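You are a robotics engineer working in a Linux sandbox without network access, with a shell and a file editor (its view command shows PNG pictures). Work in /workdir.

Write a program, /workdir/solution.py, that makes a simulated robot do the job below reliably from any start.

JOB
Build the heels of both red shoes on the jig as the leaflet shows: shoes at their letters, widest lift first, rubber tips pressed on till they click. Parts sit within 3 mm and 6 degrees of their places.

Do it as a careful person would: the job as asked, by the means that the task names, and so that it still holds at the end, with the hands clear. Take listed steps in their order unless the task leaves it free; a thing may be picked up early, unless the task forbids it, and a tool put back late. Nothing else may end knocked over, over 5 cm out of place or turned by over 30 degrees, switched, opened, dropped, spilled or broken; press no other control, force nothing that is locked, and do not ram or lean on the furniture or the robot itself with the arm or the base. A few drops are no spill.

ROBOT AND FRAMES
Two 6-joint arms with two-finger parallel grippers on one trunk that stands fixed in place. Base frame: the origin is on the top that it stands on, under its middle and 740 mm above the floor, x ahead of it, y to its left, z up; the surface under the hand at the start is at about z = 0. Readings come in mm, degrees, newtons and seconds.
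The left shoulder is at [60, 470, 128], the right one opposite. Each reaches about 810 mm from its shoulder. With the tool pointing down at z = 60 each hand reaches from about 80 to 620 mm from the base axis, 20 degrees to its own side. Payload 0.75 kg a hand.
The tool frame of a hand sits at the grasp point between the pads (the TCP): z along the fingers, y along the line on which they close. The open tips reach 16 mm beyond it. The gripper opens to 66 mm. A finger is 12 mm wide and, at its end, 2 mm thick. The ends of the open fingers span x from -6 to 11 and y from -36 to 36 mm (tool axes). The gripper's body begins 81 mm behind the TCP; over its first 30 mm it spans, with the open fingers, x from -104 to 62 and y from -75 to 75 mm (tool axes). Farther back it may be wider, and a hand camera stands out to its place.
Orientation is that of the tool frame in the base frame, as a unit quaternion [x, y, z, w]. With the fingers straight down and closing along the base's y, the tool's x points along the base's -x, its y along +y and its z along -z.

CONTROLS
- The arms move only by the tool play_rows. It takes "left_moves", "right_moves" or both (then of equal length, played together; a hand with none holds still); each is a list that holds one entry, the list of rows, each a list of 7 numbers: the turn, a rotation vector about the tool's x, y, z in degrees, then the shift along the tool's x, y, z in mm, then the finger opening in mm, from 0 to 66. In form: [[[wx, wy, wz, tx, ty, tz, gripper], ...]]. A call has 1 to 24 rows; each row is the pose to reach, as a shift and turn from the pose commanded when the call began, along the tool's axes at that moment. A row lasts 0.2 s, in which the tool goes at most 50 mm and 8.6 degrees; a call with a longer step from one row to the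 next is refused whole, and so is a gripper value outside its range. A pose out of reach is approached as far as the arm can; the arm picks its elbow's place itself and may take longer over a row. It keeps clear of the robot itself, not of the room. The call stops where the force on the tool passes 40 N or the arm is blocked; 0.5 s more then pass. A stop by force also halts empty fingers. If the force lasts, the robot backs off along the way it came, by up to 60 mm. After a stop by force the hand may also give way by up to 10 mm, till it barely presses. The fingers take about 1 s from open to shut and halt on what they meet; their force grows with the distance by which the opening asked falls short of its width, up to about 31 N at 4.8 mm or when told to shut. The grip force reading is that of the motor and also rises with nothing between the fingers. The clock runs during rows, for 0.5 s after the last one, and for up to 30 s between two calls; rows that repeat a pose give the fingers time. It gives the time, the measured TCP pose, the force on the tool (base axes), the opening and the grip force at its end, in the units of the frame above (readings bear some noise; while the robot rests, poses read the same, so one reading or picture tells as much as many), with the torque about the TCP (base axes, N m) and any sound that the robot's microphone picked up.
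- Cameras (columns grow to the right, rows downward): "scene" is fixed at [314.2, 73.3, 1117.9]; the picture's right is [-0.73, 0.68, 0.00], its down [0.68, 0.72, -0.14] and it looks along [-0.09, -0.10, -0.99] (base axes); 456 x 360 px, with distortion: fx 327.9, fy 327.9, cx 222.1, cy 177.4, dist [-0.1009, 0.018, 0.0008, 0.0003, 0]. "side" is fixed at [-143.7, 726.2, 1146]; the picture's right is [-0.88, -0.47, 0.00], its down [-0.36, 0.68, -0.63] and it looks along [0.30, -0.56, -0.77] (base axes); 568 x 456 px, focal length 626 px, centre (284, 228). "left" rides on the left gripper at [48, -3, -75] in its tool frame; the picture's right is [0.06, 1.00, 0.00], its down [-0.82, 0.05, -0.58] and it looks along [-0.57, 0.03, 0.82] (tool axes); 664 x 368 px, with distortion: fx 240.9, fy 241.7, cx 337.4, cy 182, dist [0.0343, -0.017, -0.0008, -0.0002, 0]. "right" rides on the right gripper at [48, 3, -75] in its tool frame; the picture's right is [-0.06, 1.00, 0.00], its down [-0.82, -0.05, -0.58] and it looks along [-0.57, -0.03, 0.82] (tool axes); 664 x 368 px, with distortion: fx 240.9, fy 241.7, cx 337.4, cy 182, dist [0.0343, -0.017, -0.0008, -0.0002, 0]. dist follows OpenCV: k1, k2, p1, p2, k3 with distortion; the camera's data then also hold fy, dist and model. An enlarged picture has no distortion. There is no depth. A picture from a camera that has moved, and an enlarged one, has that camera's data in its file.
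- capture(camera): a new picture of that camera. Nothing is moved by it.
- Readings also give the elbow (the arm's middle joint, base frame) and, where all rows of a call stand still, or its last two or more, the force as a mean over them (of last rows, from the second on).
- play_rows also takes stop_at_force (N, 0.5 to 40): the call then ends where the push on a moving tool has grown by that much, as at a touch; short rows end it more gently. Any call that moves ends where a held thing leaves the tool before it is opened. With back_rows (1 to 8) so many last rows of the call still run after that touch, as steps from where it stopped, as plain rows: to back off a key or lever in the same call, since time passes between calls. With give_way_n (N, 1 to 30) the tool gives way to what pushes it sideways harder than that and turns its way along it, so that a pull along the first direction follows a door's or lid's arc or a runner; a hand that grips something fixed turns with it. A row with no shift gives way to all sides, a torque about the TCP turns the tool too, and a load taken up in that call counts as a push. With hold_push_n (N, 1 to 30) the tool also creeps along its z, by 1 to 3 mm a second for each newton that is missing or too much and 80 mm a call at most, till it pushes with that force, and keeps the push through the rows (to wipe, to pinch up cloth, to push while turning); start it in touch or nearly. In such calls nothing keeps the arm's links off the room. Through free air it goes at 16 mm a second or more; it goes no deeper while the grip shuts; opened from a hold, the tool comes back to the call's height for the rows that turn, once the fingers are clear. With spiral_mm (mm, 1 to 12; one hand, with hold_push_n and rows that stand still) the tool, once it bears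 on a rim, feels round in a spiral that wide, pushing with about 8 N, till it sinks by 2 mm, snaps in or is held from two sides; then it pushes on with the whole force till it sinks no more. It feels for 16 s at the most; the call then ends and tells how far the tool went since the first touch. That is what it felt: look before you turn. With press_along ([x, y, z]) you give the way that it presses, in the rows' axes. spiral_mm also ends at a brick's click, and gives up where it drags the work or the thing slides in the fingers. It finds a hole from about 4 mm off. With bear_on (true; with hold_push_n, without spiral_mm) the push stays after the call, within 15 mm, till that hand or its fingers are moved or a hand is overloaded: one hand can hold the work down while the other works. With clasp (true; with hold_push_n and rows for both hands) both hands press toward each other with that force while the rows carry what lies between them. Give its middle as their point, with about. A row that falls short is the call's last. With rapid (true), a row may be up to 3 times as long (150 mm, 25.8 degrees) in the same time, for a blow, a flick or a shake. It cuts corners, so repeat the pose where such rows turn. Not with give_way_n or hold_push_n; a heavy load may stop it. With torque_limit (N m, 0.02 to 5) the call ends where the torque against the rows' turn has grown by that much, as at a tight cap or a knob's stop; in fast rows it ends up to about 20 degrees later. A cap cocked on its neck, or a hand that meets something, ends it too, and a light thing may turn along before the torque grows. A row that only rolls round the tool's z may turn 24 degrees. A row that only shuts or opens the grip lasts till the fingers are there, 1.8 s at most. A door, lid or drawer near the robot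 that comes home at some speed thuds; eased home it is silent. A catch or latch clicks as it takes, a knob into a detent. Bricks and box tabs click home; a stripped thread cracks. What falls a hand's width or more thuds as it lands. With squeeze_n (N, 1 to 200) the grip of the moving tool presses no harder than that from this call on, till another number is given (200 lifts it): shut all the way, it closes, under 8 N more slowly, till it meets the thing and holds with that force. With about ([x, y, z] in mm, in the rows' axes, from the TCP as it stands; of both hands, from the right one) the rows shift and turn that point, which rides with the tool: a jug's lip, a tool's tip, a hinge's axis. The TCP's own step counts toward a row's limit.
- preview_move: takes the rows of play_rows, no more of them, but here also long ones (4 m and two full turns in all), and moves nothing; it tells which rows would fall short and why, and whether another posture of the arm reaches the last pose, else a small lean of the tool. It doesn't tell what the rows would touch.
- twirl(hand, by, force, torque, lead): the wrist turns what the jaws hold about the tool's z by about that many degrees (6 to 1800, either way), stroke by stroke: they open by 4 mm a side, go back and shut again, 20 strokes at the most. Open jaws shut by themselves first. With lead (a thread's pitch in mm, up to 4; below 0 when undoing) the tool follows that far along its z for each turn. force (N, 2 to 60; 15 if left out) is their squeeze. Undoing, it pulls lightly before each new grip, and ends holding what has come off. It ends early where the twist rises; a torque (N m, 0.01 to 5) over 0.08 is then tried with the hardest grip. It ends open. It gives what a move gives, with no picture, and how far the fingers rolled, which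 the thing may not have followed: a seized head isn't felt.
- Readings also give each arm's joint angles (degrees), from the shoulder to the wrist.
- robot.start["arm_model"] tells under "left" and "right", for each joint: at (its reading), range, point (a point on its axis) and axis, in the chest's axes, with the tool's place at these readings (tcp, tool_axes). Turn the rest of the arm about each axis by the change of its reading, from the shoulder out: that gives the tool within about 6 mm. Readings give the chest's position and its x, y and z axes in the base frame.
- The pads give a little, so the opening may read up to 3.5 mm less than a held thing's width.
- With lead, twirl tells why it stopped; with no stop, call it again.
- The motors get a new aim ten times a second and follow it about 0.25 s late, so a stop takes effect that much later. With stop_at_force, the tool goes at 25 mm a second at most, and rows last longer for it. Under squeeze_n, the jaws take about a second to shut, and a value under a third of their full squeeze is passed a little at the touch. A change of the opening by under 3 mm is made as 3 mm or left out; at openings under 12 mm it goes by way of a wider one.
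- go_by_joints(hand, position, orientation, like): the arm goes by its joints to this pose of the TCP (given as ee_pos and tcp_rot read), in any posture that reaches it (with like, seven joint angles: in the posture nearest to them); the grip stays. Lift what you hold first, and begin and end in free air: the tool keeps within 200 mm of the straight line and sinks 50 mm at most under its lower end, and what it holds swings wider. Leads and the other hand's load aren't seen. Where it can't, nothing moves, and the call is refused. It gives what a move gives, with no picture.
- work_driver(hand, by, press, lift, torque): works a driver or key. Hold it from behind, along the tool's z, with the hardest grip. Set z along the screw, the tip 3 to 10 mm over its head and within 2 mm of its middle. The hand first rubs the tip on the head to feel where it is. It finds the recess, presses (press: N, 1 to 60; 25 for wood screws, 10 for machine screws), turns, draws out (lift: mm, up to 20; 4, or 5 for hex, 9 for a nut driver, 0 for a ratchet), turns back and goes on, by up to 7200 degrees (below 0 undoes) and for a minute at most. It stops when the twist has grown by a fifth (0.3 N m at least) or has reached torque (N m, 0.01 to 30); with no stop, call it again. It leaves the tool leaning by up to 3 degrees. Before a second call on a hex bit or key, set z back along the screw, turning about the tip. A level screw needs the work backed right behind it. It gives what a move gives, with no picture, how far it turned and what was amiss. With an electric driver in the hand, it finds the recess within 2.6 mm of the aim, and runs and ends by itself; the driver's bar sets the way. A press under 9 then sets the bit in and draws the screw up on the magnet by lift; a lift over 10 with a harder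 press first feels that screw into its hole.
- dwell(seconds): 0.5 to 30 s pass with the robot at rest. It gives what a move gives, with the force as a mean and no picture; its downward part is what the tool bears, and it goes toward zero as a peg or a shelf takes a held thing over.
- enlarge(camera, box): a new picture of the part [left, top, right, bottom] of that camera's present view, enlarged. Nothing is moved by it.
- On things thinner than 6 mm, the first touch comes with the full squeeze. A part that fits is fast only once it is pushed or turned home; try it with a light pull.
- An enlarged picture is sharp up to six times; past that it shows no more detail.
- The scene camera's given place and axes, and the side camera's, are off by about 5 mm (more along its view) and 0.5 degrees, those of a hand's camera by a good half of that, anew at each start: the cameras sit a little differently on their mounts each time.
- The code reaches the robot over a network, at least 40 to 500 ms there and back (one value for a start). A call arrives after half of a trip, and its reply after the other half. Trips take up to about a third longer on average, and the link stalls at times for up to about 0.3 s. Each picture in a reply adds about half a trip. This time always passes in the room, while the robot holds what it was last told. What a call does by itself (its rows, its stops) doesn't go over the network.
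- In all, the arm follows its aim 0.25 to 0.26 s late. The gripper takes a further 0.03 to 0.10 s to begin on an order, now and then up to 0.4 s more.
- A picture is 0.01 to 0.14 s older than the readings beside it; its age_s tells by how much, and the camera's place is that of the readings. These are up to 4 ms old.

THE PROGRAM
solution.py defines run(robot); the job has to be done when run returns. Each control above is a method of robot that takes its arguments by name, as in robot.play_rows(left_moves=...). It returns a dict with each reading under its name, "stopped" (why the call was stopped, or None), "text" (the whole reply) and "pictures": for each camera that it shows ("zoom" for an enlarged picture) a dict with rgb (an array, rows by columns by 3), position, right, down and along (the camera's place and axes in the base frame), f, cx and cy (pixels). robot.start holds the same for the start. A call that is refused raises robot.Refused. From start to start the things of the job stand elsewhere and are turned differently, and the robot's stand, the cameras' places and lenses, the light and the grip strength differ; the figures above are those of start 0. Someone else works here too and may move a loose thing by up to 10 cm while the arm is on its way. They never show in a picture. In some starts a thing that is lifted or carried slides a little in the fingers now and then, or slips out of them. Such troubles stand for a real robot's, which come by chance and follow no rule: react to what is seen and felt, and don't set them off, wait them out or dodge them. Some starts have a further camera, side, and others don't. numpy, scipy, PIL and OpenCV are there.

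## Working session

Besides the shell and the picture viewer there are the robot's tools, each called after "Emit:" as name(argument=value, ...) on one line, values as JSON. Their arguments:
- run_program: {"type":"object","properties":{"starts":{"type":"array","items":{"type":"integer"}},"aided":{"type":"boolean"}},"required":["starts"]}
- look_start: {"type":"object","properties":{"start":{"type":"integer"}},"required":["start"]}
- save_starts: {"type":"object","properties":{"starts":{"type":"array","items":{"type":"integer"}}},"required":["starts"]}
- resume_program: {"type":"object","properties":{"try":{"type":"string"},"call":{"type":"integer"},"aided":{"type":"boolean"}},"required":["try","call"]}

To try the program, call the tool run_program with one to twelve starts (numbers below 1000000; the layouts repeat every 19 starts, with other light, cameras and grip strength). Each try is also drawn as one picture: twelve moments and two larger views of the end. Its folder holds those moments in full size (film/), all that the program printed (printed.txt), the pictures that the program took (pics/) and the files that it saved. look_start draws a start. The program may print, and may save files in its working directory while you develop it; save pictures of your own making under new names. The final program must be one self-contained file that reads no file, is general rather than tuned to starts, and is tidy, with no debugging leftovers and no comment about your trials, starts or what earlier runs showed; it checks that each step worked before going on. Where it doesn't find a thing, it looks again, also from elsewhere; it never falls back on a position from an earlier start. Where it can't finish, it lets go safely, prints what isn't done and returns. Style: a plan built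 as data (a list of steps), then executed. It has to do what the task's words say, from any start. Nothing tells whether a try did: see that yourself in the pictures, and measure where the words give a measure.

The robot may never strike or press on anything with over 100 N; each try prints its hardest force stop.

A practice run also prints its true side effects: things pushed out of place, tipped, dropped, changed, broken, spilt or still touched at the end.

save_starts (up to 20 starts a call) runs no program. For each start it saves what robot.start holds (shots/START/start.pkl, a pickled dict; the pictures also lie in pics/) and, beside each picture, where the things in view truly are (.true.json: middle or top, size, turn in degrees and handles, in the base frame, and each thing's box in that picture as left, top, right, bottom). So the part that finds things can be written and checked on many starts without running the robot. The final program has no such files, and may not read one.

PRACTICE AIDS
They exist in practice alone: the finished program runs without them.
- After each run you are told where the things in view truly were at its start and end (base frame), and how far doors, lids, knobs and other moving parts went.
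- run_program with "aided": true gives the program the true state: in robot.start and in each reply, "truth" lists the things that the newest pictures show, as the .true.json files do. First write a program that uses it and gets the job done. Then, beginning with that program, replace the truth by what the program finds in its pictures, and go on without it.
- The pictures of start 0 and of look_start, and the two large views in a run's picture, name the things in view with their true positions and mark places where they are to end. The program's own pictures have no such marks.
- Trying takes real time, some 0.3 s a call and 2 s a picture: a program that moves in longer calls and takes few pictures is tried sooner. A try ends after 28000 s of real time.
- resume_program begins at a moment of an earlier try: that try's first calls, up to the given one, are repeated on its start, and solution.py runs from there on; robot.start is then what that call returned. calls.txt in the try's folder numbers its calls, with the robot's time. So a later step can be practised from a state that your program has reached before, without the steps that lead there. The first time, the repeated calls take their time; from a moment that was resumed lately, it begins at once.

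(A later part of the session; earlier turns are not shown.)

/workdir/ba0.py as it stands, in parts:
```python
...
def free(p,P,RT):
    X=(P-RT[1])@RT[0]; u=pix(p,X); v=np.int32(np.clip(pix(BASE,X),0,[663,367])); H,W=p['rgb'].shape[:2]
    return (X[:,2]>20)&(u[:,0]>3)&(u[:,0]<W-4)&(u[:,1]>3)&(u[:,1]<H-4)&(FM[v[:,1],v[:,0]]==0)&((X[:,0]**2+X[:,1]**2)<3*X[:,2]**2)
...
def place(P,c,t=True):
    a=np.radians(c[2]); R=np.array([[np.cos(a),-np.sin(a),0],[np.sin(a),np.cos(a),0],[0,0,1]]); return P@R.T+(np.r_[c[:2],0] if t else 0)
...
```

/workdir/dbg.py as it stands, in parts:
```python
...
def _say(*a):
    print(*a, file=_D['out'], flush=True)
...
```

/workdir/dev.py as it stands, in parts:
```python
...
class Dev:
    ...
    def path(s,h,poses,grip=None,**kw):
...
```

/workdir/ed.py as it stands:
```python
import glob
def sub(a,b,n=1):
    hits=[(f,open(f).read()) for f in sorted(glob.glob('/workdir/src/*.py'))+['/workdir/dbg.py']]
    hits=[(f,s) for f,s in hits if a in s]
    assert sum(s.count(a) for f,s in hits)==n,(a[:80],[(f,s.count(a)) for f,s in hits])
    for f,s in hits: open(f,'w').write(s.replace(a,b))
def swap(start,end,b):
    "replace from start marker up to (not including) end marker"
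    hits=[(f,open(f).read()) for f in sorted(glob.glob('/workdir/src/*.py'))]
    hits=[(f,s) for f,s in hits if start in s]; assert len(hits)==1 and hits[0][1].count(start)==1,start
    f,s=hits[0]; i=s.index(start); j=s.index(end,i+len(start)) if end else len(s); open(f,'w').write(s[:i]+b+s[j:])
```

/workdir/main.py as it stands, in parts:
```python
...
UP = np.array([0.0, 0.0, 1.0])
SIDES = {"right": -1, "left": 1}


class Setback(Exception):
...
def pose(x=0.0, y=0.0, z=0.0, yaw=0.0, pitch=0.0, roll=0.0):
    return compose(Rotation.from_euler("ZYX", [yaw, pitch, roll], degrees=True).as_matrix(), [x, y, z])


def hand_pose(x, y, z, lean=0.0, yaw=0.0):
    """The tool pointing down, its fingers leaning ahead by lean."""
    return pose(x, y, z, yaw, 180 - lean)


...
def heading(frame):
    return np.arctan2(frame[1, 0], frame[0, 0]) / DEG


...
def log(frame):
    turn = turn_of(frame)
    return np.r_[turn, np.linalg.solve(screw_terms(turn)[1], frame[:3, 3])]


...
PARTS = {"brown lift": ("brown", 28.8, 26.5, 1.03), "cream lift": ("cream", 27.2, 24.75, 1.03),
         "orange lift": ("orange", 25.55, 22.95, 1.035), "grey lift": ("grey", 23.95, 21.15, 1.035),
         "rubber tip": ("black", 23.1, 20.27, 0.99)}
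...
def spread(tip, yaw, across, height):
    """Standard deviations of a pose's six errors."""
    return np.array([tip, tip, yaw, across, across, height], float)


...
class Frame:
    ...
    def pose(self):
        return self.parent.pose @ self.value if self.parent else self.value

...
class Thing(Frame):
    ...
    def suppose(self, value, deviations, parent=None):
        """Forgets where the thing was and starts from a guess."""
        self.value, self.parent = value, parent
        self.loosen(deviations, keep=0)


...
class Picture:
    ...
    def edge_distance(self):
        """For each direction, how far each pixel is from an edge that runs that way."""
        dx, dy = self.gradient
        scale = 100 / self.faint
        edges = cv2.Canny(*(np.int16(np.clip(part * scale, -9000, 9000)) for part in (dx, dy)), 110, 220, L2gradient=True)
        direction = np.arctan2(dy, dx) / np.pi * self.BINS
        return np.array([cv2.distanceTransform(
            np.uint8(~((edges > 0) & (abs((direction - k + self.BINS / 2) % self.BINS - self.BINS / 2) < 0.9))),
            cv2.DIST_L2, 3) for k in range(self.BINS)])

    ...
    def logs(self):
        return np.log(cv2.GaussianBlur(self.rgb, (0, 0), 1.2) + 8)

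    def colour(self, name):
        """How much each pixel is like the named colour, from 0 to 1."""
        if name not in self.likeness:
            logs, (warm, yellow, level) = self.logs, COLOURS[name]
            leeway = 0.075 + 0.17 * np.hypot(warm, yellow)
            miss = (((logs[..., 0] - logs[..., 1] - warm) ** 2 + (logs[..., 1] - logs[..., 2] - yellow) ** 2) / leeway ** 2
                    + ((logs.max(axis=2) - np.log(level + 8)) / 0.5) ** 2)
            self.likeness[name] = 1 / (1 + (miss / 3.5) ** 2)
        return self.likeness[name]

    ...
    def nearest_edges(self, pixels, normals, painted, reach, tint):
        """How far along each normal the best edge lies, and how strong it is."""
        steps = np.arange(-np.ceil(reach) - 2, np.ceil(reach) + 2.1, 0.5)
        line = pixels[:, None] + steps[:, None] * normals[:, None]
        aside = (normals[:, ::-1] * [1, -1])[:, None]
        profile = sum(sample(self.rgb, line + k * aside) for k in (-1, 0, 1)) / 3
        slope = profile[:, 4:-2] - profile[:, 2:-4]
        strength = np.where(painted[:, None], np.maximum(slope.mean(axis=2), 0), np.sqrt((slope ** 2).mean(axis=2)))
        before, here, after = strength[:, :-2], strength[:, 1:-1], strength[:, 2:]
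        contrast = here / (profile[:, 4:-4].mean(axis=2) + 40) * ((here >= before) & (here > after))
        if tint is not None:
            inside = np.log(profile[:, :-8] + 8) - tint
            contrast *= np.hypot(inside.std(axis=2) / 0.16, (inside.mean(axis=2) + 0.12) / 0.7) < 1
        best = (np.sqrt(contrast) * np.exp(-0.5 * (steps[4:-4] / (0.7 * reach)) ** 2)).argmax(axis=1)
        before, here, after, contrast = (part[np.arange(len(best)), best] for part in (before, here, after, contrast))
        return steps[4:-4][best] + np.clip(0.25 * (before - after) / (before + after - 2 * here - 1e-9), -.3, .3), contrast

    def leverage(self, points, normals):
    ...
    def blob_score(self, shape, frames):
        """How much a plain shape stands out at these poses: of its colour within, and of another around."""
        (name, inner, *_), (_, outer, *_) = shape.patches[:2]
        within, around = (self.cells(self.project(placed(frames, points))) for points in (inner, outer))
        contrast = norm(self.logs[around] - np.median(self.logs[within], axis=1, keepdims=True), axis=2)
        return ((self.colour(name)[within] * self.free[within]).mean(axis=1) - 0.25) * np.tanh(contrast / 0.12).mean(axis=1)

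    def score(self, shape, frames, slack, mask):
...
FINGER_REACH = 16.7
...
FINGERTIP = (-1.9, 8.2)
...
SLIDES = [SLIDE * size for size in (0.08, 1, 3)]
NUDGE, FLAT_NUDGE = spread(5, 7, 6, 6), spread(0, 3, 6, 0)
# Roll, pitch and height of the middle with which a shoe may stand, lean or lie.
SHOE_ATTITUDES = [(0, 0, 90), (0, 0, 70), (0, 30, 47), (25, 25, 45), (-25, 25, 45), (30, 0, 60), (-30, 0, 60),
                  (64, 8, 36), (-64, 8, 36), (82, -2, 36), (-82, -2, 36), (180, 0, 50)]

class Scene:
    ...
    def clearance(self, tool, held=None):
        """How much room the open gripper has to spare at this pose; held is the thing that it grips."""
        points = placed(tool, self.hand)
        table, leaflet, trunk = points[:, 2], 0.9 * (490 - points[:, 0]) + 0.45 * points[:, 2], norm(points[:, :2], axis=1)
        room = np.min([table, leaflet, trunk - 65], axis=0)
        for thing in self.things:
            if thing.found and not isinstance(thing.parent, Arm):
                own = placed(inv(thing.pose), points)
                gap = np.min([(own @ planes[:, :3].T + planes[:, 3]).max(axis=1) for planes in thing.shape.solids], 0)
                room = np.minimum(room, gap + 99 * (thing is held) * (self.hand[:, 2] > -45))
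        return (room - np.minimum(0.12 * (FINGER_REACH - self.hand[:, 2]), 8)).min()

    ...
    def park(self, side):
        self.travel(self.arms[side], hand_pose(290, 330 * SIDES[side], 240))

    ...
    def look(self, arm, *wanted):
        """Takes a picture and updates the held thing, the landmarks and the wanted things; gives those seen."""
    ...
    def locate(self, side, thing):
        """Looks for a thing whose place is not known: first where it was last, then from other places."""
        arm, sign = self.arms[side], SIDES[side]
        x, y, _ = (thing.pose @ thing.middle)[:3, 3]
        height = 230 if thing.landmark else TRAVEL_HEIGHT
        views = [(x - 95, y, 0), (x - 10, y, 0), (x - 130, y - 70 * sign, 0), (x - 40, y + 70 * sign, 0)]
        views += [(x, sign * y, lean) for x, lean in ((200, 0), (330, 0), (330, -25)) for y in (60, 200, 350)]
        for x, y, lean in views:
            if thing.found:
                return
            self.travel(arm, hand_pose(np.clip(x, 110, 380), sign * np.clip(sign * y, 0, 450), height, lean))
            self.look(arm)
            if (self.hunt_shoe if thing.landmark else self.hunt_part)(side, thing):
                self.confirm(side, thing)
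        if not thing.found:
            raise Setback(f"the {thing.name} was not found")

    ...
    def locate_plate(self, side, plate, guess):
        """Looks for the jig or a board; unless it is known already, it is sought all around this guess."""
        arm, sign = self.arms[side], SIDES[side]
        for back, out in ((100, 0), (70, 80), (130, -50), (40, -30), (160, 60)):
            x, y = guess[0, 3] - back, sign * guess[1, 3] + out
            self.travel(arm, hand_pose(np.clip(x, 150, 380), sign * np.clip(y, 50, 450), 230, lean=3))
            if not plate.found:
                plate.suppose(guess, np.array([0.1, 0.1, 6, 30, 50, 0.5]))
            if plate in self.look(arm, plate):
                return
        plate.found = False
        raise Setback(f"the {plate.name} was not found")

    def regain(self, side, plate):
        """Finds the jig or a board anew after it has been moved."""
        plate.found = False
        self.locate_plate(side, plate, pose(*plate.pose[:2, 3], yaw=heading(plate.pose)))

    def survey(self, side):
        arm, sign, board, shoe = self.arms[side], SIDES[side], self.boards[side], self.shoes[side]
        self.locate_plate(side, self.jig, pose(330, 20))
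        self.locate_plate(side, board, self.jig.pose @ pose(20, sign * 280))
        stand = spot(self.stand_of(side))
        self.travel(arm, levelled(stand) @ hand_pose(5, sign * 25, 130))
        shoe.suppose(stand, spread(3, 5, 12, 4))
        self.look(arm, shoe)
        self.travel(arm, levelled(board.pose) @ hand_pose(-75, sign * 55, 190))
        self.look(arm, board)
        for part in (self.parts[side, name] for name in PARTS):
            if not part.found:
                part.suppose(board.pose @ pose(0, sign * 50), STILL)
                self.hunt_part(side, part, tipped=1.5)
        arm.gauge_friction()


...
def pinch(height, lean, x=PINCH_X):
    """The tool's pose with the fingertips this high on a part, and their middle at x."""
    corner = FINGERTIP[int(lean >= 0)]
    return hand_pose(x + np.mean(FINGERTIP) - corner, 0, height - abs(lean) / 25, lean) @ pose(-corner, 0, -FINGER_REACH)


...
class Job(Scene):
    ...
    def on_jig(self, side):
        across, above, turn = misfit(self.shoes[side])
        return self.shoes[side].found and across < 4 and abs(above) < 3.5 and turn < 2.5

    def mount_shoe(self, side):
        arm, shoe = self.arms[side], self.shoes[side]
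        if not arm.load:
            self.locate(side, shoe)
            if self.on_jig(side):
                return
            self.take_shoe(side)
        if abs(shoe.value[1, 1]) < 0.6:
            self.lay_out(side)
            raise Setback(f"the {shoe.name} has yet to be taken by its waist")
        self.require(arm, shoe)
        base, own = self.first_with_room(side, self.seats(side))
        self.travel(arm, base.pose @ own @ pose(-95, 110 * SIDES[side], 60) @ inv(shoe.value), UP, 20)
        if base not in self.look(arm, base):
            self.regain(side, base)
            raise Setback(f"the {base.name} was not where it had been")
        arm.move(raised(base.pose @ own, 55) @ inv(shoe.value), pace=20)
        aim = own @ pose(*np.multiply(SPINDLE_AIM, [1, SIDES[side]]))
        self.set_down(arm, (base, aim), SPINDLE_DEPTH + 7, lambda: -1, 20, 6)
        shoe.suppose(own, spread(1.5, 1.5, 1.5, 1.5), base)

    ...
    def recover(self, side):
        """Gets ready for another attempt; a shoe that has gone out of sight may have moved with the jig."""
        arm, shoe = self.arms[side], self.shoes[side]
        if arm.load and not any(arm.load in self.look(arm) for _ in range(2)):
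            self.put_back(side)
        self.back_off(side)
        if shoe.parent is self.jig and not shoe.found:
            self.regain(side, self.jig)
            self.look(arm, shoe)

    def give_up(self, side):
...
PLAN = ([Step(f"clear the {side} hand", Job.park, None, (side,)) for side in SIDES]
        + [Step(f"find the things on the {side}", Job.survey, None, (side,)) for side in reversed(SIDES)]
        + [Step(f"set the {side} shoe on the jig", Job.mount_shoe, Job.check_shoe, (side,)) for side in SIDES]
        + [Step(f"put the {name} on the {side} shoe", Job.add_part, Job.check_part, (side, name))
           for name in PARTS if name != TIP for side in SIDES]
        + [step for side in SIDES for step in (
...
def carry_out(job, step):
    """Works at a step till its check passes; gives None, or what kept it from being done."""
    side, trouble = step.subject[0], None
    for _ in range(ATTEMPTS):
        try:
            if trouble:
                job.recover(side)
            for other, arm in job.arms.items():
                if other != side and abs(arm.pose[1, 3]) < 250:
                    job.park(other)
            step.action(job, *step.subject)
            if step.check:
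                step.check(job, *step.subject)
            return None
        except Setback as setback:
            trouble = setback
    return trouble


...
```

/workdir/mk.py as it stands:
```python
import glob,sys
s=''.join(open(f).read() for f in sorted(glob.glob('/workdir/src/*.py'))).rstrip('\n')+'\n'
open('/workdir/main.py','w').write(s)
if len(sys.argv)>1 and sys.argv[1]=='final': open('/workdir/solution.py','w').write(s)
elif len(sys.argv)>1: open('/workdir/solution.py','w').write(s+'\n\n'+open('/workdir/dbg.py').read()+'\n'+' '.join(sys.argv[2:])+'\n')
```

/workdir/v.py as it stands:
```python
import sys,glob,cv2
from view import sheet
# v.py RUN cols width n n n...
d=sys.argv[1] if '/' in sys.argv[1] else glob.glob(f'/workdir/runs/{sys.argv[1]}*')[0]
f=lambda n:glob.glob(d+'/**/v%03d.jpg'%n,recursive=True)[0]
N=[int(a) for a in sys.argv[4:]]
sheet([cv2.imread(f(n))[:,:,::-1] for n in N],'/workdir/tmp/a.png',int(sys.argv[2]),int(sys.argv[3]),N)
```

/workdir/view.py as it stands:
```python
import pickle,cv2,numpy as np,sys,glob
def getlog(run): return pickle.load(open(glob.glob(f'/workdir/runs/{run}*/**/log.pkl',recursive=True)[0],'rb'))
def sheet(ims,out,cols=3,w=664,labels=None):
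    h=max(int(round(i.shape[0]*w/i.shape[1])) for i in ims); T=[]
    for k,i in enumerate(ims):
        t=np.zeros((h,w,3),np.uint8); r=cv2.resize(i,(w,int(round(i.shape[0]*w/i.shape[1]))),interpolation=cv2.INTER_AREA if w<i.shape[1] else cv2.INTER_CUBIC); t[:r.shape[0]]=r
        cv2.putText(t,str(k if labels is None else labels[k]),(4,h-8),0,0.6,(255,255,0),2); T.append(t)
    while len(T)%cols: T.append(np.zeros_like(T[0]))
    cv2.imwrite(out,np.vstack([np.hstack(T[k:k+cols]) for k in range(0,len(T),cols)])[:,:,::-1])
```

```bash
cd /workdir && cat > tmp/e31.py <<'EOF'
import sys; sys.path.insert(0,'/workdir')
from ed import *
sub('''        edges = cv2.Canny(*(np.int16(np.clip(part * scale, -9000, 9000)) for part in (dx, dy)), 110, 220, L2gradient=True)
''','''        slopes = [np.int16(np.clip(part * scale, -9000, 9000)) for part in (dx, dy)]
        edges = cv2.Canny(*slopes, 110, 220, L2gradient=True)
''')
sub('''            miss = (((logs[..., 0] - logs[..., 1] - warm) ** 2 + (logs[..., 1] - logs[..., 2] - yellow) ** 2) / leeway ** 2
                    + ((logs.max(axis=2) - np.log(level + 8)) / 0.5) ** 2)
''','''            hue = (logs[..., 0] - logs[..., 1] - warm) ** 2 + (logs[..., 1] - logs[..., 2] - yellow) ** 2
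            miss = hue / leeway ** 2 + ((logs.max(axis=2) - np.log(level + 8)) / 0.5) ** 2
''')
sub('''        return steps[4:-4][best] + np.clip(0.25 * (before - after) / (before + after - 2 * here - 1e-9), -.3, .3), contrast
''','''        peak = np.clip(0.25 * (before - after) / (before + after - 2 * here - 1e-9), -0.3, 0.3)
        return steps[4:-4][best] + peak, contrast
''')
sub('''        return ((self.colour(name)[within] * self.free[within]).mean(axis=1) - 0.25) * np.tanh(contrast / 0.12).mean(axis=1)
''','''        likeness = (self.colour(name)[within] * self.free[within]).mean(axis=1)
        return (likeness - 0.25) * np.tanh(contrast / 0.12).mean(axis=1)
''')
sub('''        table, leaflet, trunk = points[:, 2], 0.9 * (490 - points[:, 0]) + 0.45 * points[:, 2], norm(points[:, :2], axis=1)
        room = np.min([table, leaflet, trunk - 65], axis=0)
''','''        x, y, z = points.T
        leaflet, trunk = 0.9 * (490 - x) + 0.45 * z, np.hypot(x, y) - 65
        room = np.min([z, leaflet, trunk], axis=0)
''')
sub('''    return hand_pose(x + np.mean(FINGERTIP) - corner, 0, height - abs(lean) / 25, lean) @ pose(-corner, 0, -FINGER_REACH)
''','''    at_corner = hand_pose(x + np.mean(FINGERTIP) - corner, 0, height - abs(lean) / 25, lean)
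    return at_corner @ pose(-corner, 0, -FINGER_REACH)
''')
sub('''        except Setback as setback:
            trouble = setback
''','''        except Setback as setback:
            trouble = setback
            print(f"Setback at '{step.text}': {setback}")
''')
EOF
python tmp/e31.py
cat >> dbg.py <<'EOF'

def _move_test():
    "acts as if things had been moved, by shifting where they are believed to be"
    rnd = np.random.default_rng()
    def shift(things, about, dx, dy, yaw):
        c = about.pose[:3, 3] * [1, 1, 0]; M = pose(*(c + [dx, dy, 0]), yaw=yaw) @ pose(*-c)
        for t in things: t.value = (inv(t.parent.pose) if t.parent else np.eye(4)) @ M @ t.pose
        _say('MOVE', [t.name for t in things], dx, dy, yaw)
    pm = lambda: rnd.choice([1, -1])
    todo = {'set the right shoe on the jig': lambda j: shift([j.shoes['right']], j.shoes['right'], 35 * pm(), -75, 20 * pm()),
            'set the left shoe on the jig': lambda j: shift([j.jig], j.jig, -rnd.uniform(20, 60), rnd.uniform(-50, 50), 10 * pm()),
            'put the cream lift on the right shoe': lambda j: shift([j.parts['right', 'cream lift']], j.parts['right', 'cream lift'], 42 * pm(), -40, 20 * pm()),
            'put the orange lift on the left shoe': lambda j: shift([j.boards['left']] + [j.parts['left', n] for n in list(PARTS)[2:]], j.boards['left'], 40 * pm(), 45, 8 * pm()),
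            'put the grey lift on the right shoe': lambda j: shift([j.jig], j.jig, -rnd.uniform(20, 60), rnd.uniform(-50, 50), 8 * pm())}
    def wrap(st):
        def g(j, *a):
            if st.text in todo: todo.pop(st.text)(j)
            return st.action(j, *a)
        return st._replace(action=g)
    PLAN[:] = [wrap(s) for s in PLAN]
EOF
python mk.py dev "_move_test()"; awk 'length>120 {print FILENAME": "FNR": "length}' main.py; python -c "import solution"; python - <<'EOF'
import ast,re,collections
src=open('/workdir/main.py').read(); t=ast.parse(src)
names=collections.Counter(re.findall(r'[A-Za-z_][A-Za-z_0-9]*',src))
for n in ast.walk(t):
    if isinstance(n,(ast.FunctionDef,ast.ClassDef)) and names[n.name]<2: print('unused def',n.name)
    if isinstance(n,ast.FunctionDef):
        st={x.id for x in ast.walk(n) if isinstance(x,ast.Name) and isinstance(x.ctx,ast.Store)}|{a.arg for a in n.args.args}
        ld={x.id for x in ast.walk(n) if isinstance(x,ast.Name) and isinstance(x.ctx,ast.Load)}
        if st-ld-{'_','self'}: print(n.name,st-ld-{'_','self'})
    if isinstance(n,ast.Attribute) and isinstance(n.ctx,ast.Store) and not any(isinstance(m,ast.Attribute) and m.attr==n.attr and isinstance(m.ctx,ast.Load) for m in ast.walk(t)): print('attr',n.attr)
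for n in t.body:
    if isinstance(n,ast.Assign):
        for x in ast.walk(n.targets[0]):
            if isinstance(x,ast.Name) and names[x.id]<2: print('unused const',x.id)
EOF
```

```text
(no output)
```

Emit:
run_program(starts=[152,155,158,159])

```text
start 152: the program ran to its end; ended at 816 s after 395 calls; force stops 0; side effects: none; picture: runs/031_start152/film.png
truly, at the start (base frame, mm): heeling jig middle [330.0, -25.0, 59.0], turned -90.0 degrees; left red shoe middle [342.0, 175.0, 73.0], turned 0.0 degrees; brown heel lift middle [339.0, 275.0, 20.0], turned 1.0 degrees; cream heel lift middle [254.0, 274.0, 20.0], turned 1.0 degrees; orange heel lift middle [424.0, 275.0, 20.0], turned 1.0 degrees; grey heel lift middle [339.0, 357.0, 20.0], turned 1.0 degrees; right red shoe middle [346.0, -217.0, 73.0], turned 1.0 degrees; brown heel lift middle [432.0, -397.0, 20.0], turned 1.0 degrees; cream heel lift middle [347.0, -398.0, 20.0], turned 1.0 degrees; orange heel lift middle [261.0, -317.0, 20.0], turned 1.0 degrees; grey heel lift middle [346.0, -316.0, 20.0], turned 1.0 degrees; rubber heel tip middle [424.0, 357.0, 20.0], turned 1.0 degrees; rubber heel tip middle [262.0, -399.0, 20.0], turned 1.0 degrees; right heel parts board middle [347.0, -304.0, 51.0], turned -89.0 degrees; leaflet middle [611.0, 11.0, 133.0], turned -85.0 degrees; left heel parts board middle [341.0, 263.0, 51.0], turned -89.0 degrees
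truly, at the end (base frame, mm): heeling jig middle [330.0, -25.0, 59.0], turned -90.0 degrees; left red shoe middle [330.0, 27.0, 89.0], turned 0.0 degrees; brown heel lift middle [245.0, 27.0, 115.0], turned 0.0 degrees; cream heel lift middle [245.0, 27.0, 122.0], turned -1.0 degrees; orange heel lift middle [245.0, 27.0, 129.0], turned -1.0 degrees; grey heel lift middle [339.0, 357.0, 20.0], turned 1.0 degrees; right red shoe middle [330.0, -78.0, 89.0], turned 0.0 degrees; brown heel lift middle [245.0, -77.0, 115.0], turned 0.0 degrees; cream heel lift middle [245.0, -78.0, 122.0], turned 0.0 degrees; orange heel lift middle [245.0, -78.0, 129.0], turned 0.0 degrees; grey heel lift middle [57.0, 212.0, 4.0], turned -25.0 degrees; rubber heel tip middle [424.0, 357.0, 20.0], turned 1.0 degrees; rubber heel tip middle [262.0, -399.0, 20.0], turned 1.0 degrees; right heel parts board middle [347.0, -304.0, 51.0], turned -89.0 degrees; left heel parts board middle [341.0, 263.0, 51.0], turned -89.0 degrees; duster middle [264.0, 505.0, 19.0], its own corners [[333.0, 550.0, 1.0], [312.0, 476.0, 18.0], [174.0, 454.0, 1.0], [177.0, 536.0, 11.0]], 24% lying open
Setback at 'set the right shoe on the jig': the right shoe is not where it was
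Setback at 'set the left shoe on the jig': the jig was not found
Setback at 'set the left shoe on the jig': the left shoe did not go on
Setback at 'put the cream lift on the right shoe': the right cream lift is not where it was
Setback at 'put the orange lift on the left shoe': the left orange lift is not where it was
Setback at 'put the grey lift on the right shoe': the right shoe is not where it was
Setback at 'put the grey lift on the right shoe': the jig was not found
Setback at 'put the grey lift on the right shoe': the jig was not found
Setback at 'put the grey lift on the right shoe': the jig was not found
Setback at 'put the grey lift on the right shoe': the jig was not found
Setback at 'put the grey lift on the right shoe': the jig was not found
Setback at 'put the grey lift on the right shoe': the jig was not found
Setback at 'put the grey lift on the right shoe': the jig was not found
Setback at 'put the grey lift on the right shoe': the right grey lift is not in the fingers
Setback at 'put the grey lift on the right shoe': the jig was not found
Stopped: the jig was not found
Not done: put the grey lift on the right shoe; put the grey lift on the left shoe; put the rubber tip on the right shoe; press the right tip home; put the rubber tip on the left shoe; press the left tip home; make sure of the left shoe; make sure of the right shoe

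start 155: the program ran to its end; ended at 957 s after 518 calls; force stops 0; side effects: none; picture: runs/031_start155/film.png
truly, at the start (base frame, mm): heeling jig middle [330.0, 25.0, 59.0], turned -90.0 degrees; left red shoe middle [339.0, 207.0, 73.0], turned 1.0 degrees; brown heel lift middle [336.0, 307.0, 20.0], turned 1.0 degrees; cream heel lift middle [251.0, 306.0, 20.0], turned 1.0 degrees; orange heel lift middle [421.0, 307.0, 20.0], turned 1.0 degrees; grey heel lift middle [335.0, 389.0, 20.0], turned 1.0 degrees; right red shoe middle [340.0, -158.0, 73.0], turned 0.0 degrees; brown heel lift middle [423.0, -339.0, 20.0], turned 0.0 degrees; cream heel lift middle [338.0, -339.0, 20.0], turned 0.0 degrees; orange heel lift middle [253.0, -257.0, 20.0], turned 0.0 degrees; grey heel lift middle [339.0, -257.0, 20.0], turned 0.0 degrees; rubber heel tip middle [421.0, 389.0, 20.0], turned 1.0 degrees; rubber heel tip middle [254.0, -339.0, 20.0], turned 0.0 degrees; right heel parts board middle [340.0, -245.0, 51.0], turned -90.0 degrees; left heel parts board middle [338.0, 295.0, 51.0], turned -89.0 degrees; leaflet middle [632.0, -7.0, 133.0], turned -90.0 degrees
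truly, at the end (base frame, mm): heeling jig middle [330.0, 25.0, 59.0], turned -90.0 degrees; left red shoe middle [330.0, 78.0, 89.0], turned 0.0 degrees; brown heel lift middle [245.0, 76.0, 115.0], turned 0.0 degrees; cream heel lift middle [245.0, 77.0, 122.0], turned 0.0 degrees; orange heel lift middle [245.0, 77.0, 129.0], turned 0.0 degrees; grey heel lift middle [245.0, 77.0, 136.0], turned 0.0 degrees; right red shoe middle [330.0, -27.0, 89.0], turned 0.0 degrees; brown heel lift middle [245.0, -27.0, 115.0], turned 0.0 degrees; cream heel lift middle [245.0, -27.0, 122.0], turned 0.0 degrees; orange heel lift middle [245.0, -27.0, 129.0], turned 0.0 degrees; grey heel lift middle [245.0, -27.0, 136.0], turned 0.0 degrees; rubber heel tip middle [245.0, 77.0, 144.0], turned 0.0 degrees; rubber heel tip middle [245.0, -27.0, 144.0], turned 0.0 degrees; left heel parts board middle [338.0, 295.0, 51.0], turned -89.0 degrees; right heel parts board middle [341.0, -245.0, 51.0], turned -90.0 degrees; duster middle [264.0, 555.0, 19.0], its own corners [[333.0, 600.0, 1.0], [312.0, 526.0, 18.0], [174.0, 504.0, 1.0], [177.0, 586.0, 11.0]], 24% lying open
Setback at 'set the right shoe on the jig': the right shoe is not where it was
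Setback at 'set the left shoe on the jig': the jig was not found
Setback at 'put the cream lift on the right shoe': the right cream lift is not where it was
Setback at 'put the orange lift on the left shoe': the left orange lift is not where it was
Setback at 'put the grey lift on the left shoe': the left grey lift is not where it was
Setback at 'put the rubber tip on the left shoe': the left rubber tip is not where it was
Setback at 'make sure of the left shoe': the left board was not where it had been
Setback at 'make sure of the left shoe': the jig was not found
Setback at 'make sure of the right shoe': the right shoe does not sit on the jig
Both heels are built.

start 158: the program ran to its end; ended at 438 s after 222 calls; force stops 0; side effects: none; picture: runs/031_start158/film.png
truly, at the start (base frame, mm): heeling jig middle [330.0, 75.0, 59.0], turned -90.0 degrees; left red shoe middle [346.0, 249.0, 73.0], turned -1.0 degrees; brown heel lift middle [346.0, 349.0, 20.0], turned -1.0 degrees; cream heel lift middle [261.0, 350.0, 20.0], turned -1.0 degrees; orange heel lift middle [431.0, 347.0, 20.0], turned -1.0 degrees; grey heel lift middle [347.0, 431.0, 20.0], turned -1.0 degrees; right red shoe middle [336.0, -117.0, 73.0], turned 3.0 degrees; brown heel lift middle [429.0, -294.0, 20.0], turned 3.0 degrees; cream heel lift middle [344.0, -298.0, 20.0], turned 3.0 degrees; orange heel lift middle [255.0, -221.0, 20.0], turned 3.0 degrees; grey heel lift middle [340.0, -216.0, 20.0], turned 3.0 degrees; rubber heel tip middle [432.0, 429.0, 20.0], turned -1.0 degrees; rubber heel tip middle [260.0, -303.0, 20.0], turned 3.0 degrees; right heel parts board middle [341.0, -204.0, 51.0], turned -87.0 degrees; left heel parts board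 middle [347.0, 336.0, 51.0], turned -91.0 degrees; leaflet middle [629.0, 25.0, 133.0], turned -93.0 degrees
truly, at the end (base frame, mm): heeling jig middle [330.0, 75.0, 59.0], turned -90.0 degrees; left red shoe middle [350.0, 252.0, 83.0], turned 1.0 degrees; brown heel lift middle [346.0, 348.0, 20.0], turned -1.0 degrees; cream heel lift middle [261.0, 349.0, 20.0], turned -1.0 degrees; orange heel lift middle [431.0, 347.0, 20.0], turned -1.0 degrees; grey heel lift middle [347.0, 430.0, 20.0], turned -1.0 degrees; right red shoe middle [330.0, 22.0, 89.0], turned 0.0 degrees; brown heel lift middle [429.0, -294.0, 20.0], turned 3.0 degrees; cream heel lift middle [344.0, -298.0, 20.0], turned 3.0 degrees; orange heel lift middle [255.0, -221.0, 20.0], turned 3.0 degrees; grey heel lift middle [340.0, -216.0, 20.0], turned 3.0 degrees; rubber heel tip middle [432.0, 429.0, 20.0], turned -1.0 degrees; rubber heel tip middle [260.0, -303.0, 20.0], turned 3.0 degrees; left heel parts board middle [347.0, 336.0, 51.0], turned -91.0 degrees; right heel parts board middle [341.0, -204.0, 51.0], turned -87.0 degrees; duster middle [264.0, 605.0, 19.0], its own corners [[333.0, 650.0, 1.0], [312.0, 576.0, 18.0], [174.0, 554.0, 1.0], [177.0, 636.0, 11.0]], 24% lying open
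Setback at 'set the right shoe on the jig': the right shoe is not where it was
Setback at 'set the left shoe on the jig': the jig was not found
Setback at 'set the left shoe on the jig': the jig was not found
Setback at 'set the left shoe on the jig': the jig was not found
Setback at 'set the left shoe on the jig': the jig was not found
Setback at 'set the left shoe on the jig': the jig was not found
Setback at 'set the left shoe on the jig': the jig was not found
Setback at 'set the left shoe on the jig': the jig was not found
Setback at 'set the left shoe on the jig': the jig was not found
Setback at 'set the left shoe on the jig': the jig was not found
Setback at 'set the left shoe on the jig': the jig was not found
Stopped: the jig was not found
Not done: set the left shoe on the jig; put the brown lift on the right shoe; put the brown lift on the left shoe; put the cream lift on the right shoe; put the cream lift on the left shoe; put the orange lift on the right shoe; put the orange lift on the left shoe; put the grey lift on the right shoe; put the grey lift on the left shoe; put the rubber tip on the right shoe; press the right tip home; put the rubber tip on the left shoe; press the left tip home; make sure of the left shoe; make sure of the right shoe

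start 159: the program ran to its end; ended at 457 s after 216 calls; force stops 1, the hardest at 40 N; side effects: none; picture: runs/031_start159/film.png
truly, at the start (base frame, mm): heeling jig middle [330.0, 75.0, 59.0], turned -90.0 degrees; left red shoe middle [347.0, 248.0, 73.0], turned 1.0 degrees; brown heel lift middle [344.0, 347.0, 20.0], turned 1.0 degrees; cream heel lift middle [259.0, 346.0, 20.0], turned 1.0 degrees; orange heel lift middle [429.0, 348.0, 20.0], turned 1.0 degrees; grey heel lift middle [343.0, 429.0, 20.0], turned 1.0 degrees; right red shoe middle [340.0, -109.0, 73.0], turned 1.0 degrees; brown heel lift middle [425.0, -290.0, 20.0], turned 1.0 degrees; cream heel lift middle [340.0, -291.0, 20.0], turned 1.0 degrees; orange heel lift middle [255.0, -209.0, 20.0], turned 1.0 degrees; grey heel lift middle [340.0, -209.0, 20.0], turned 1.0 degrees; rubber heel tip middle [428.0, 430.0, 20.0], turned 1.0 degrees; rubber heel tip middle [256.0, -291.0, 20.0], turned 1.0 degrees; right heel parts board middle [341.0, -197.0, 51.0], turned -89.0 degrees; leaflet middle [594.0, 86.0, 133.0], turned -90.0 degrees; left heel parts board middle [346.0, 335.0, 51.0], turned -89.0 degrees
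truly, at the end (base frame, mm): heeling jig middle [330.0, 75.0, 59.0], turned -90.0 degrees; left red shoe middle [347.0, 247.0, 82.0], turned 2.0 degrees; brown heel lift middle [344.0, 347.0, 20.0], turned 1.0 degrees; cream heel lift middle [259.0, 345.0, 20.0], turned 1.0 degrees; orange heel lift middle [429.0, 348.0, 20.0], turned 1.0 degrees; grey heel lift middle [343.0, 429.0, 20.0], turned 1.0 degrees; right red shoe middle [330.0, 22.0, 89.0], turned 0.0 degrees; brown heel lift middle [425.0, -290.0, 20.0], turned 1.0 degrees; cream heel lift middle [340.0, -291.0, 20.0], turned 1.0 degrees; orange heel lift middle [255.0, -210.0, 20.0], turned 1.0 degrees; grey heel lift middle [340.0, -209.0, 20.0], turned 1.0 degrees; rubber heel tip middle [428.0, 430.0, 20.0], turned 1.0 degrees; rubber heel tip middle [256.0, -292.0, 20.0], turned 1.0 degrees; left heel parts board middle [346.0, 335.0, 51.0], turned -89.0 degrees; right heel parts board middle [341.0, -197.0, 51.0], turned -89.0 degrees; duster middle [264.0, 605.0, 19.0], its own corners [[333.0, 650.0, 1.0], [312.0, 576.0, 18.0], [174.0, 554.0, 1.0], [177.0, 636.0, 11.0]], 24% lying open
Setback at 'set the right shoe on the jig': the right shoe is not where it was
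Setback at 'set the left shoe on the jig': the jig was not found
Setback at 'set the left shoe on the jig': the jig was not found
Setback at 'set the left shoe on the jig': the jig was not found
Setback at 'set the left shoe on the jig': the jig was not found
Setback at 'set the left shoe on the jig': the left arm was stopped in row 13 (left hand): the force on the tool passed its limit at 40 N (the readings are from after the stop); the commanded pose is now the measured one
Setback at 'set the left shoe on the jig': the jig was not found
Setback at 'set the left shoe on the jig': the jig was not found
Setback at 'set the left shoe on the jig': the jig was not found
Setback at 'set the left shoe on the jig': the jig was not found
Setback at 'set the left shoe on the jig': the jig was not found
Stopped: the jig was not found
Not done: set the left shoe on the jig; put the brown lift on the right shoe; put the brown lift on the left shoe; put the cream lift on the right shoe; put the cream lift on the left shoe; put the orange lift on the right shoe; put the orange lift on the left shoe; put the grey lift on the right shoe; put the grey lift on the left shoe; put the rubber tip on the right shoe; press the right tip home; put the rubber tip on the left shoe; press the left tip home; make sure of the left shoe; make sure of the right shoe
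```

```bash
cd /workdir && grep -nE "^(PIC|MOVE|SETBACK|STEP)|jig n|jig no" runs/031_start158/trace.txt | sed 's/  */ /g; s/ cpu.*//; s/ sd .*//' | awk '/set the left shoe/{f=1} f' | head -60 | cut -c1-140
```

```text
196:STEP set the left shoe on the jig call 65
199:PIC 24 left call 67 tool [310.3 235.7 164.9] ypr[ -0.8 -12.3 0.5]
202:PIC 25 left call 69 tool [317.3 237.7 129.9] ypr[ -1. -12. 0.]
206:PIC 26 left call 71 tool [323.4 237.8 98.6] ypr[ -1.3 -12.1 0.3]
210:PIC 27 left call 74 tool [321.9 238.3 169.9] ypr[ -1. -12.2 -0.1]
213:PIC 28 left call 77 tool [131.9 165.9 169.5] ypr[ 9.5 -12.9 0.1]
215: - jig n94 sup0.10 sur1 col0.01
216: - jig n66 sup0.12 sur14 col0.04
218:PIC 29 left call 79 tool [180.1 52.1 226. ] ypr[ 0.1 -3. 0.7]
220: jig no fit
221: jig no fit
223:PIC 30 left call 81 tool [212.1 108.4 222. ] ypr[ 0.4 -2.8 0.9]
225: - jig n34 sup0.15 sur6 col-0.05
226: - jig n34 sup0.18 sur6 col-0.04
228:PIC 31 left call 83 tool [155.2 52.5 226. ] ypr[ 0.2 -2.9 0.9]
230: jig no fit
231: jig no fit
233:PIC 32 left call 85 tool [241.5 52. 226.1] ypr[ 0.2 -2.5 0.5]
235: jig no fit
236: jig no fit
238:PIC 33 left call 87 tool [154.7 87.6 222.4] ypr[ 0.3 -2.7 1.1]
240: - jig n11 sup0.36 sur15 col0.01
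241: - jig n27 sup0.26 sur14 col0.01
242:SETBACK the jig was not found call 87
243:PIC 34 left call 88 tool [154.5 88. 222.6] ypr[ 0.3 -2.7 1.1]
245:STEP set the left shoe on the jig call 88
246:PIC 35 left call 89 tool [154.5 88.1 222.6] ypr[ 0.3 -2.7 1.1]
249:PIC 36 left call 91 tool [132. 165. 173.] ypr[ 9.2 -12.2 -0.7]
251: - jig n70 sup0.16 sur3 col0.15
252: - jig n91 sup0.18 sur6 col0.18
254:PIC 37 left call 93 tool [179.3 53.7 225.4] ypr[ 0.4 -3.2 0.8]
256: jig no fit
257: jig no fit
259:PIC 38 left call 95 tool [210.5 108.9 221.3] ypr[ 0.4 -2.6 1. ]
261: - jig n41 sup0.10 sur5 col-0.03
262: - jig n34 sup0.12 sur6 col-0.04
264:PIC 39 left call 97 tool [154. 52.8 225.3] ypr[ 0.2 -2.7 0.7]
266: jig no fit
267: jig no fit
269:PIC 40 left call 99 tool [240.6 54.2 226.3] ypr[ 0. -2.8 0.5]
271: jig no fit
272: jig no fit
274:PIC 41 left call 101 tool [155.5 90.5 220.4] ypr[ 0.4 -2.7 1.4]
276: - jig n31 sup0.23 sur13 col0.01
277: - jig n46 sup0.28 sur13 col-0.01
278:SETBACK the jig was not found call 101
279:PIC 42 left call 102 tool [155.3 90.8 220.6] ypr[ 0.4 -2.7 1.4]
281:STEP set the left shoe on the jig call 102
282:PIC 43 left call 103 tool [155.3 90.9 220.6] ypr[ 0.4 -2.7 1.4]
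285:PIC 44 left call 105 tool [132.2 165.6 173.1] ypr[ 9.1 -12.4 -0.8]
287: - jig n59 sup0.32 sur3 col0.12
288: - jig n84 sup0.18 sur6 col0.14
290:PIC 45 left call 107 tool [179.4 52.3 224.4] ypr[ 0.2 -3. 0.9]
292: jig no fit
293: jig no fit
295:PIC 46 left call 109 tool [209.8 107.7 221.9] ypr[ 0.1 -2.7 1.5]
297: - jig n33 sup0.09 sur6 col-0.02
298: - jig n39 sup0.10 sur5 col-0.01
300:PIC 47 left call 111 tool [154. 52.7 225.6] ypr[ 0.2 -2.9 1. ]
302: jig no fit
```

```bash
cd /workdir && grep MOVE runs/031_start15[89]/trace.txt; python v.py 031_start158 2 760 28 29 30 33
```

```text
runs/031_start158/trace.txt:MOVE ['right shoe'] -35 -75 20
runs/031_start158/trace.txt:MOVE ['jig'] -53.0721435480806 -35.42134732915948 10
runs/031_start159/trace.txt:MOVE ['right shoe'] -35 -75 -20
runs/031_start159/trace.txt:MOVE ['jig'] -44.24575847298141 -49.890751503064266 -10
```

View /workdir/tmp/a.png

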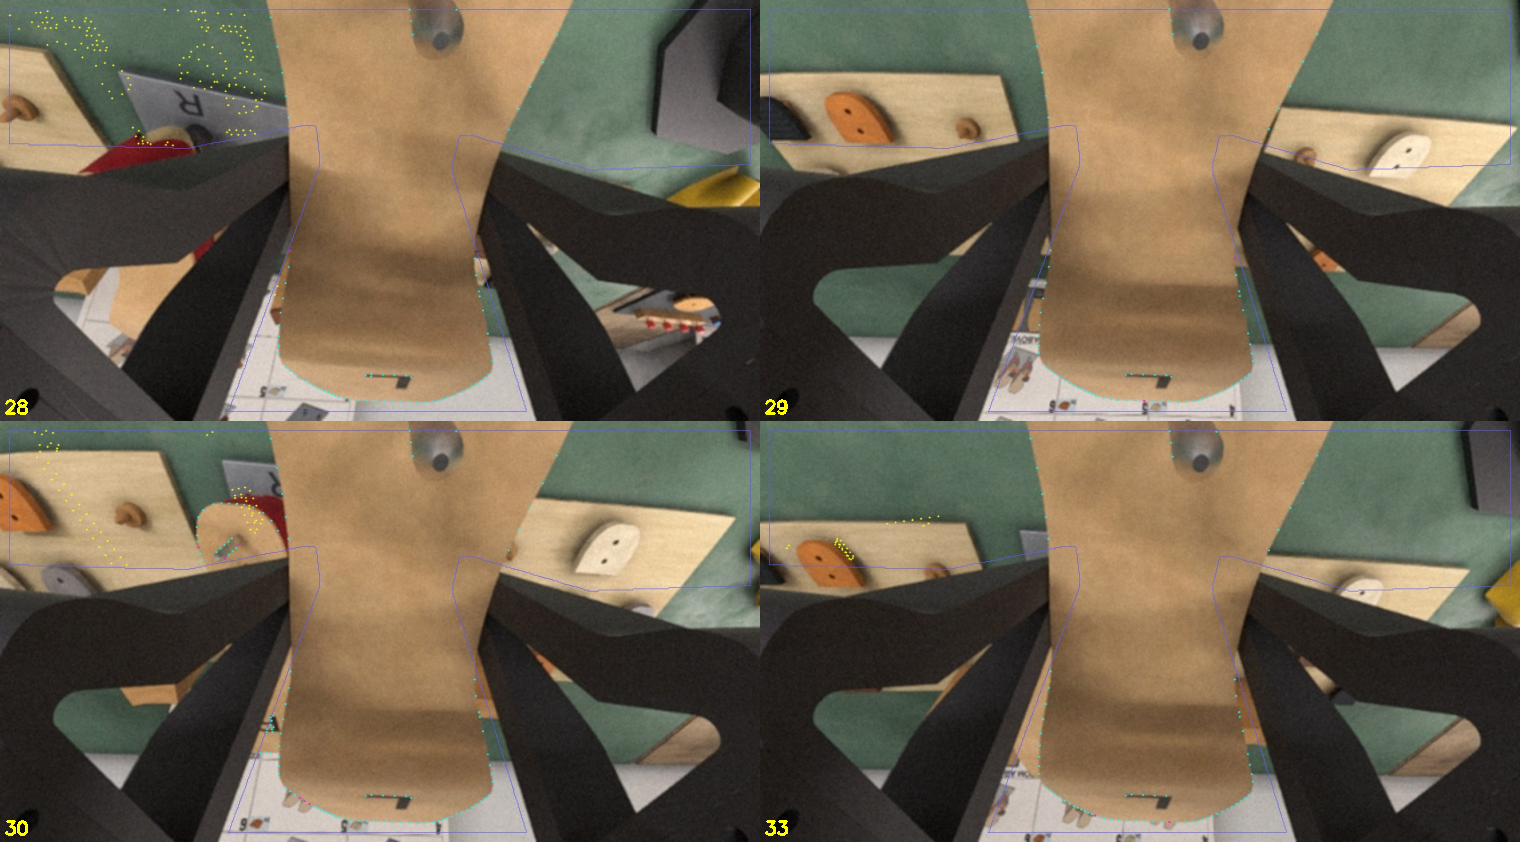

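```bash
cd /workdir && cat > tmp/e32.py <<'EOF'
import sys; sys.path.insert(0,'/workdir')
from ed import *
sub('''        arm, sign = self.arms[side], SIDES[side]
        for back, out in ((100, 0), (70, 80), (130, -50), (40, -30), (160, 60)):
''','''        arm, sign = self.arms[side], SIDES[side]
        if not plate.found:
            plate.suppose(guess, np.array([0.1, 0.1, 6, 30, 50, 0.5]))
        for back, out in ((100, 0), (70, 80), (130, -50), (40, -30), (160, 60)):
''')
sub('''            if not plate.found:
                plate.suppose(guess, np.array([0.1, 0.1, 6, 30, 50, 0.5]))
            if plate in''','''            if plate in''')
swap('''    def regain(self, side, plate):''','''    def survey(self, side):''','''    def regain(self, side, plate):
        """Finds the jig, with the shoes on it, or a board anew; a hand that holds something leaves it to the other."""
        if self.arms[side].load:
            self.park(side)
            side = OTHER[side]
        mounted = [shoe for shoe in self.shoes.values() if shoe.parent is plate is self.jig]
        for shoe in mounted:
            shoe.suppose(shoe.place[1], SEATED, plate)
            shoe.found = True
        plate.found = False
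        self.locate_plate(side, plate, pose(*plate.pose[:2, 3], yaw=heading(plate.pose)))
        seen = self.look(self.arms[side], *mounted)
        for shoe in mounted:
            shoe.found = shoe in seen
        self.park(side)

''')
sub('''SIDES = {"right": -1, "left": 1}
''','''SIDES = {"right": -1, "left": 1}
OTHER = {"right": "left", "left": "right"}
''')
sub('''NUDGE, FLAT_NUDGE = spread(5, 7, 6, 6), spread(0, 3, 6, 0)
''','''NUDGE, FLAT_NUDGE = spread(5, 7, 6, 6), spread(0, 3, 6, 0)
# The play that a shoe has on its spindle or peg.
SEATED = spread(1.5, 1.5, 1.5, 1.5)
''')
sub('''shoe.suppose(own, spread(1.5, 1.5, 1.5, 1.5), base)''','''shoe.suppose(own, SEATED, base)''')
sub('''        if not arm.load:
            self.locate(side, shoe)
            if self.on_jig(side):''','''        if not arm.load:
            if shoe.parent is self.jig and shoe.found and not self.on_jig(side):
                self.regain(side, self.jig)
            self.locate(side, shoe)
            if self.on_jig(side):''')
sub('''        if shoe.parent is self.jig and not shoe.found:
            self.regain(side, self.jig)
            self.look(arm, shoe)
''','''        if shoe.parent is self.jig and not (shoe.found and self.jig.found):
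            self.regain(side, self.jig)
''')
sub('''            if trouble:
                job.recover(side)
            for other, arm in job.arms.items():
                if other != side and abs(arm.pose[1, 3]) < 250:
                    job.park(other)
''','''            if abs(job.arms[OTHER[side]].pose[1, 3]) < 250:
                job.park(OTHER[side])
            if trouble:
                job.recover(side)
''')
# test: only the jig moves
sub('''    def wrap(st):
        def g(j, *a):''','''    if only: todo = {k: v for k, v in todo.items() if k in ('set the left shoe on the jig', 'put the grey lift on the right shoe')}; todo['put the brown lift on the left shoe'] = lambda j: shift([j.jig], j.jig, rnd.uniform(-25, 25), rnd.uniform(-25, 25), 4 * pm()); todo['make sure of the left shoe'] = lambda j: shift([j.jig], j.jig, rnd.uniform(-60, 30), rnd.uniform(-70, 70), 8 * pm())
    def wrap(st):
        def g(j, *a):''')
sub('def _move_test():','def _move_test(only=False):')
EOF
python tmp/e32.py; python mk.py dev "_move_test(True)"; awk 'length>120 {print FILENAME": "FNR": "length}' main.py; python -c "import solution"
```

```text
(no output)
```

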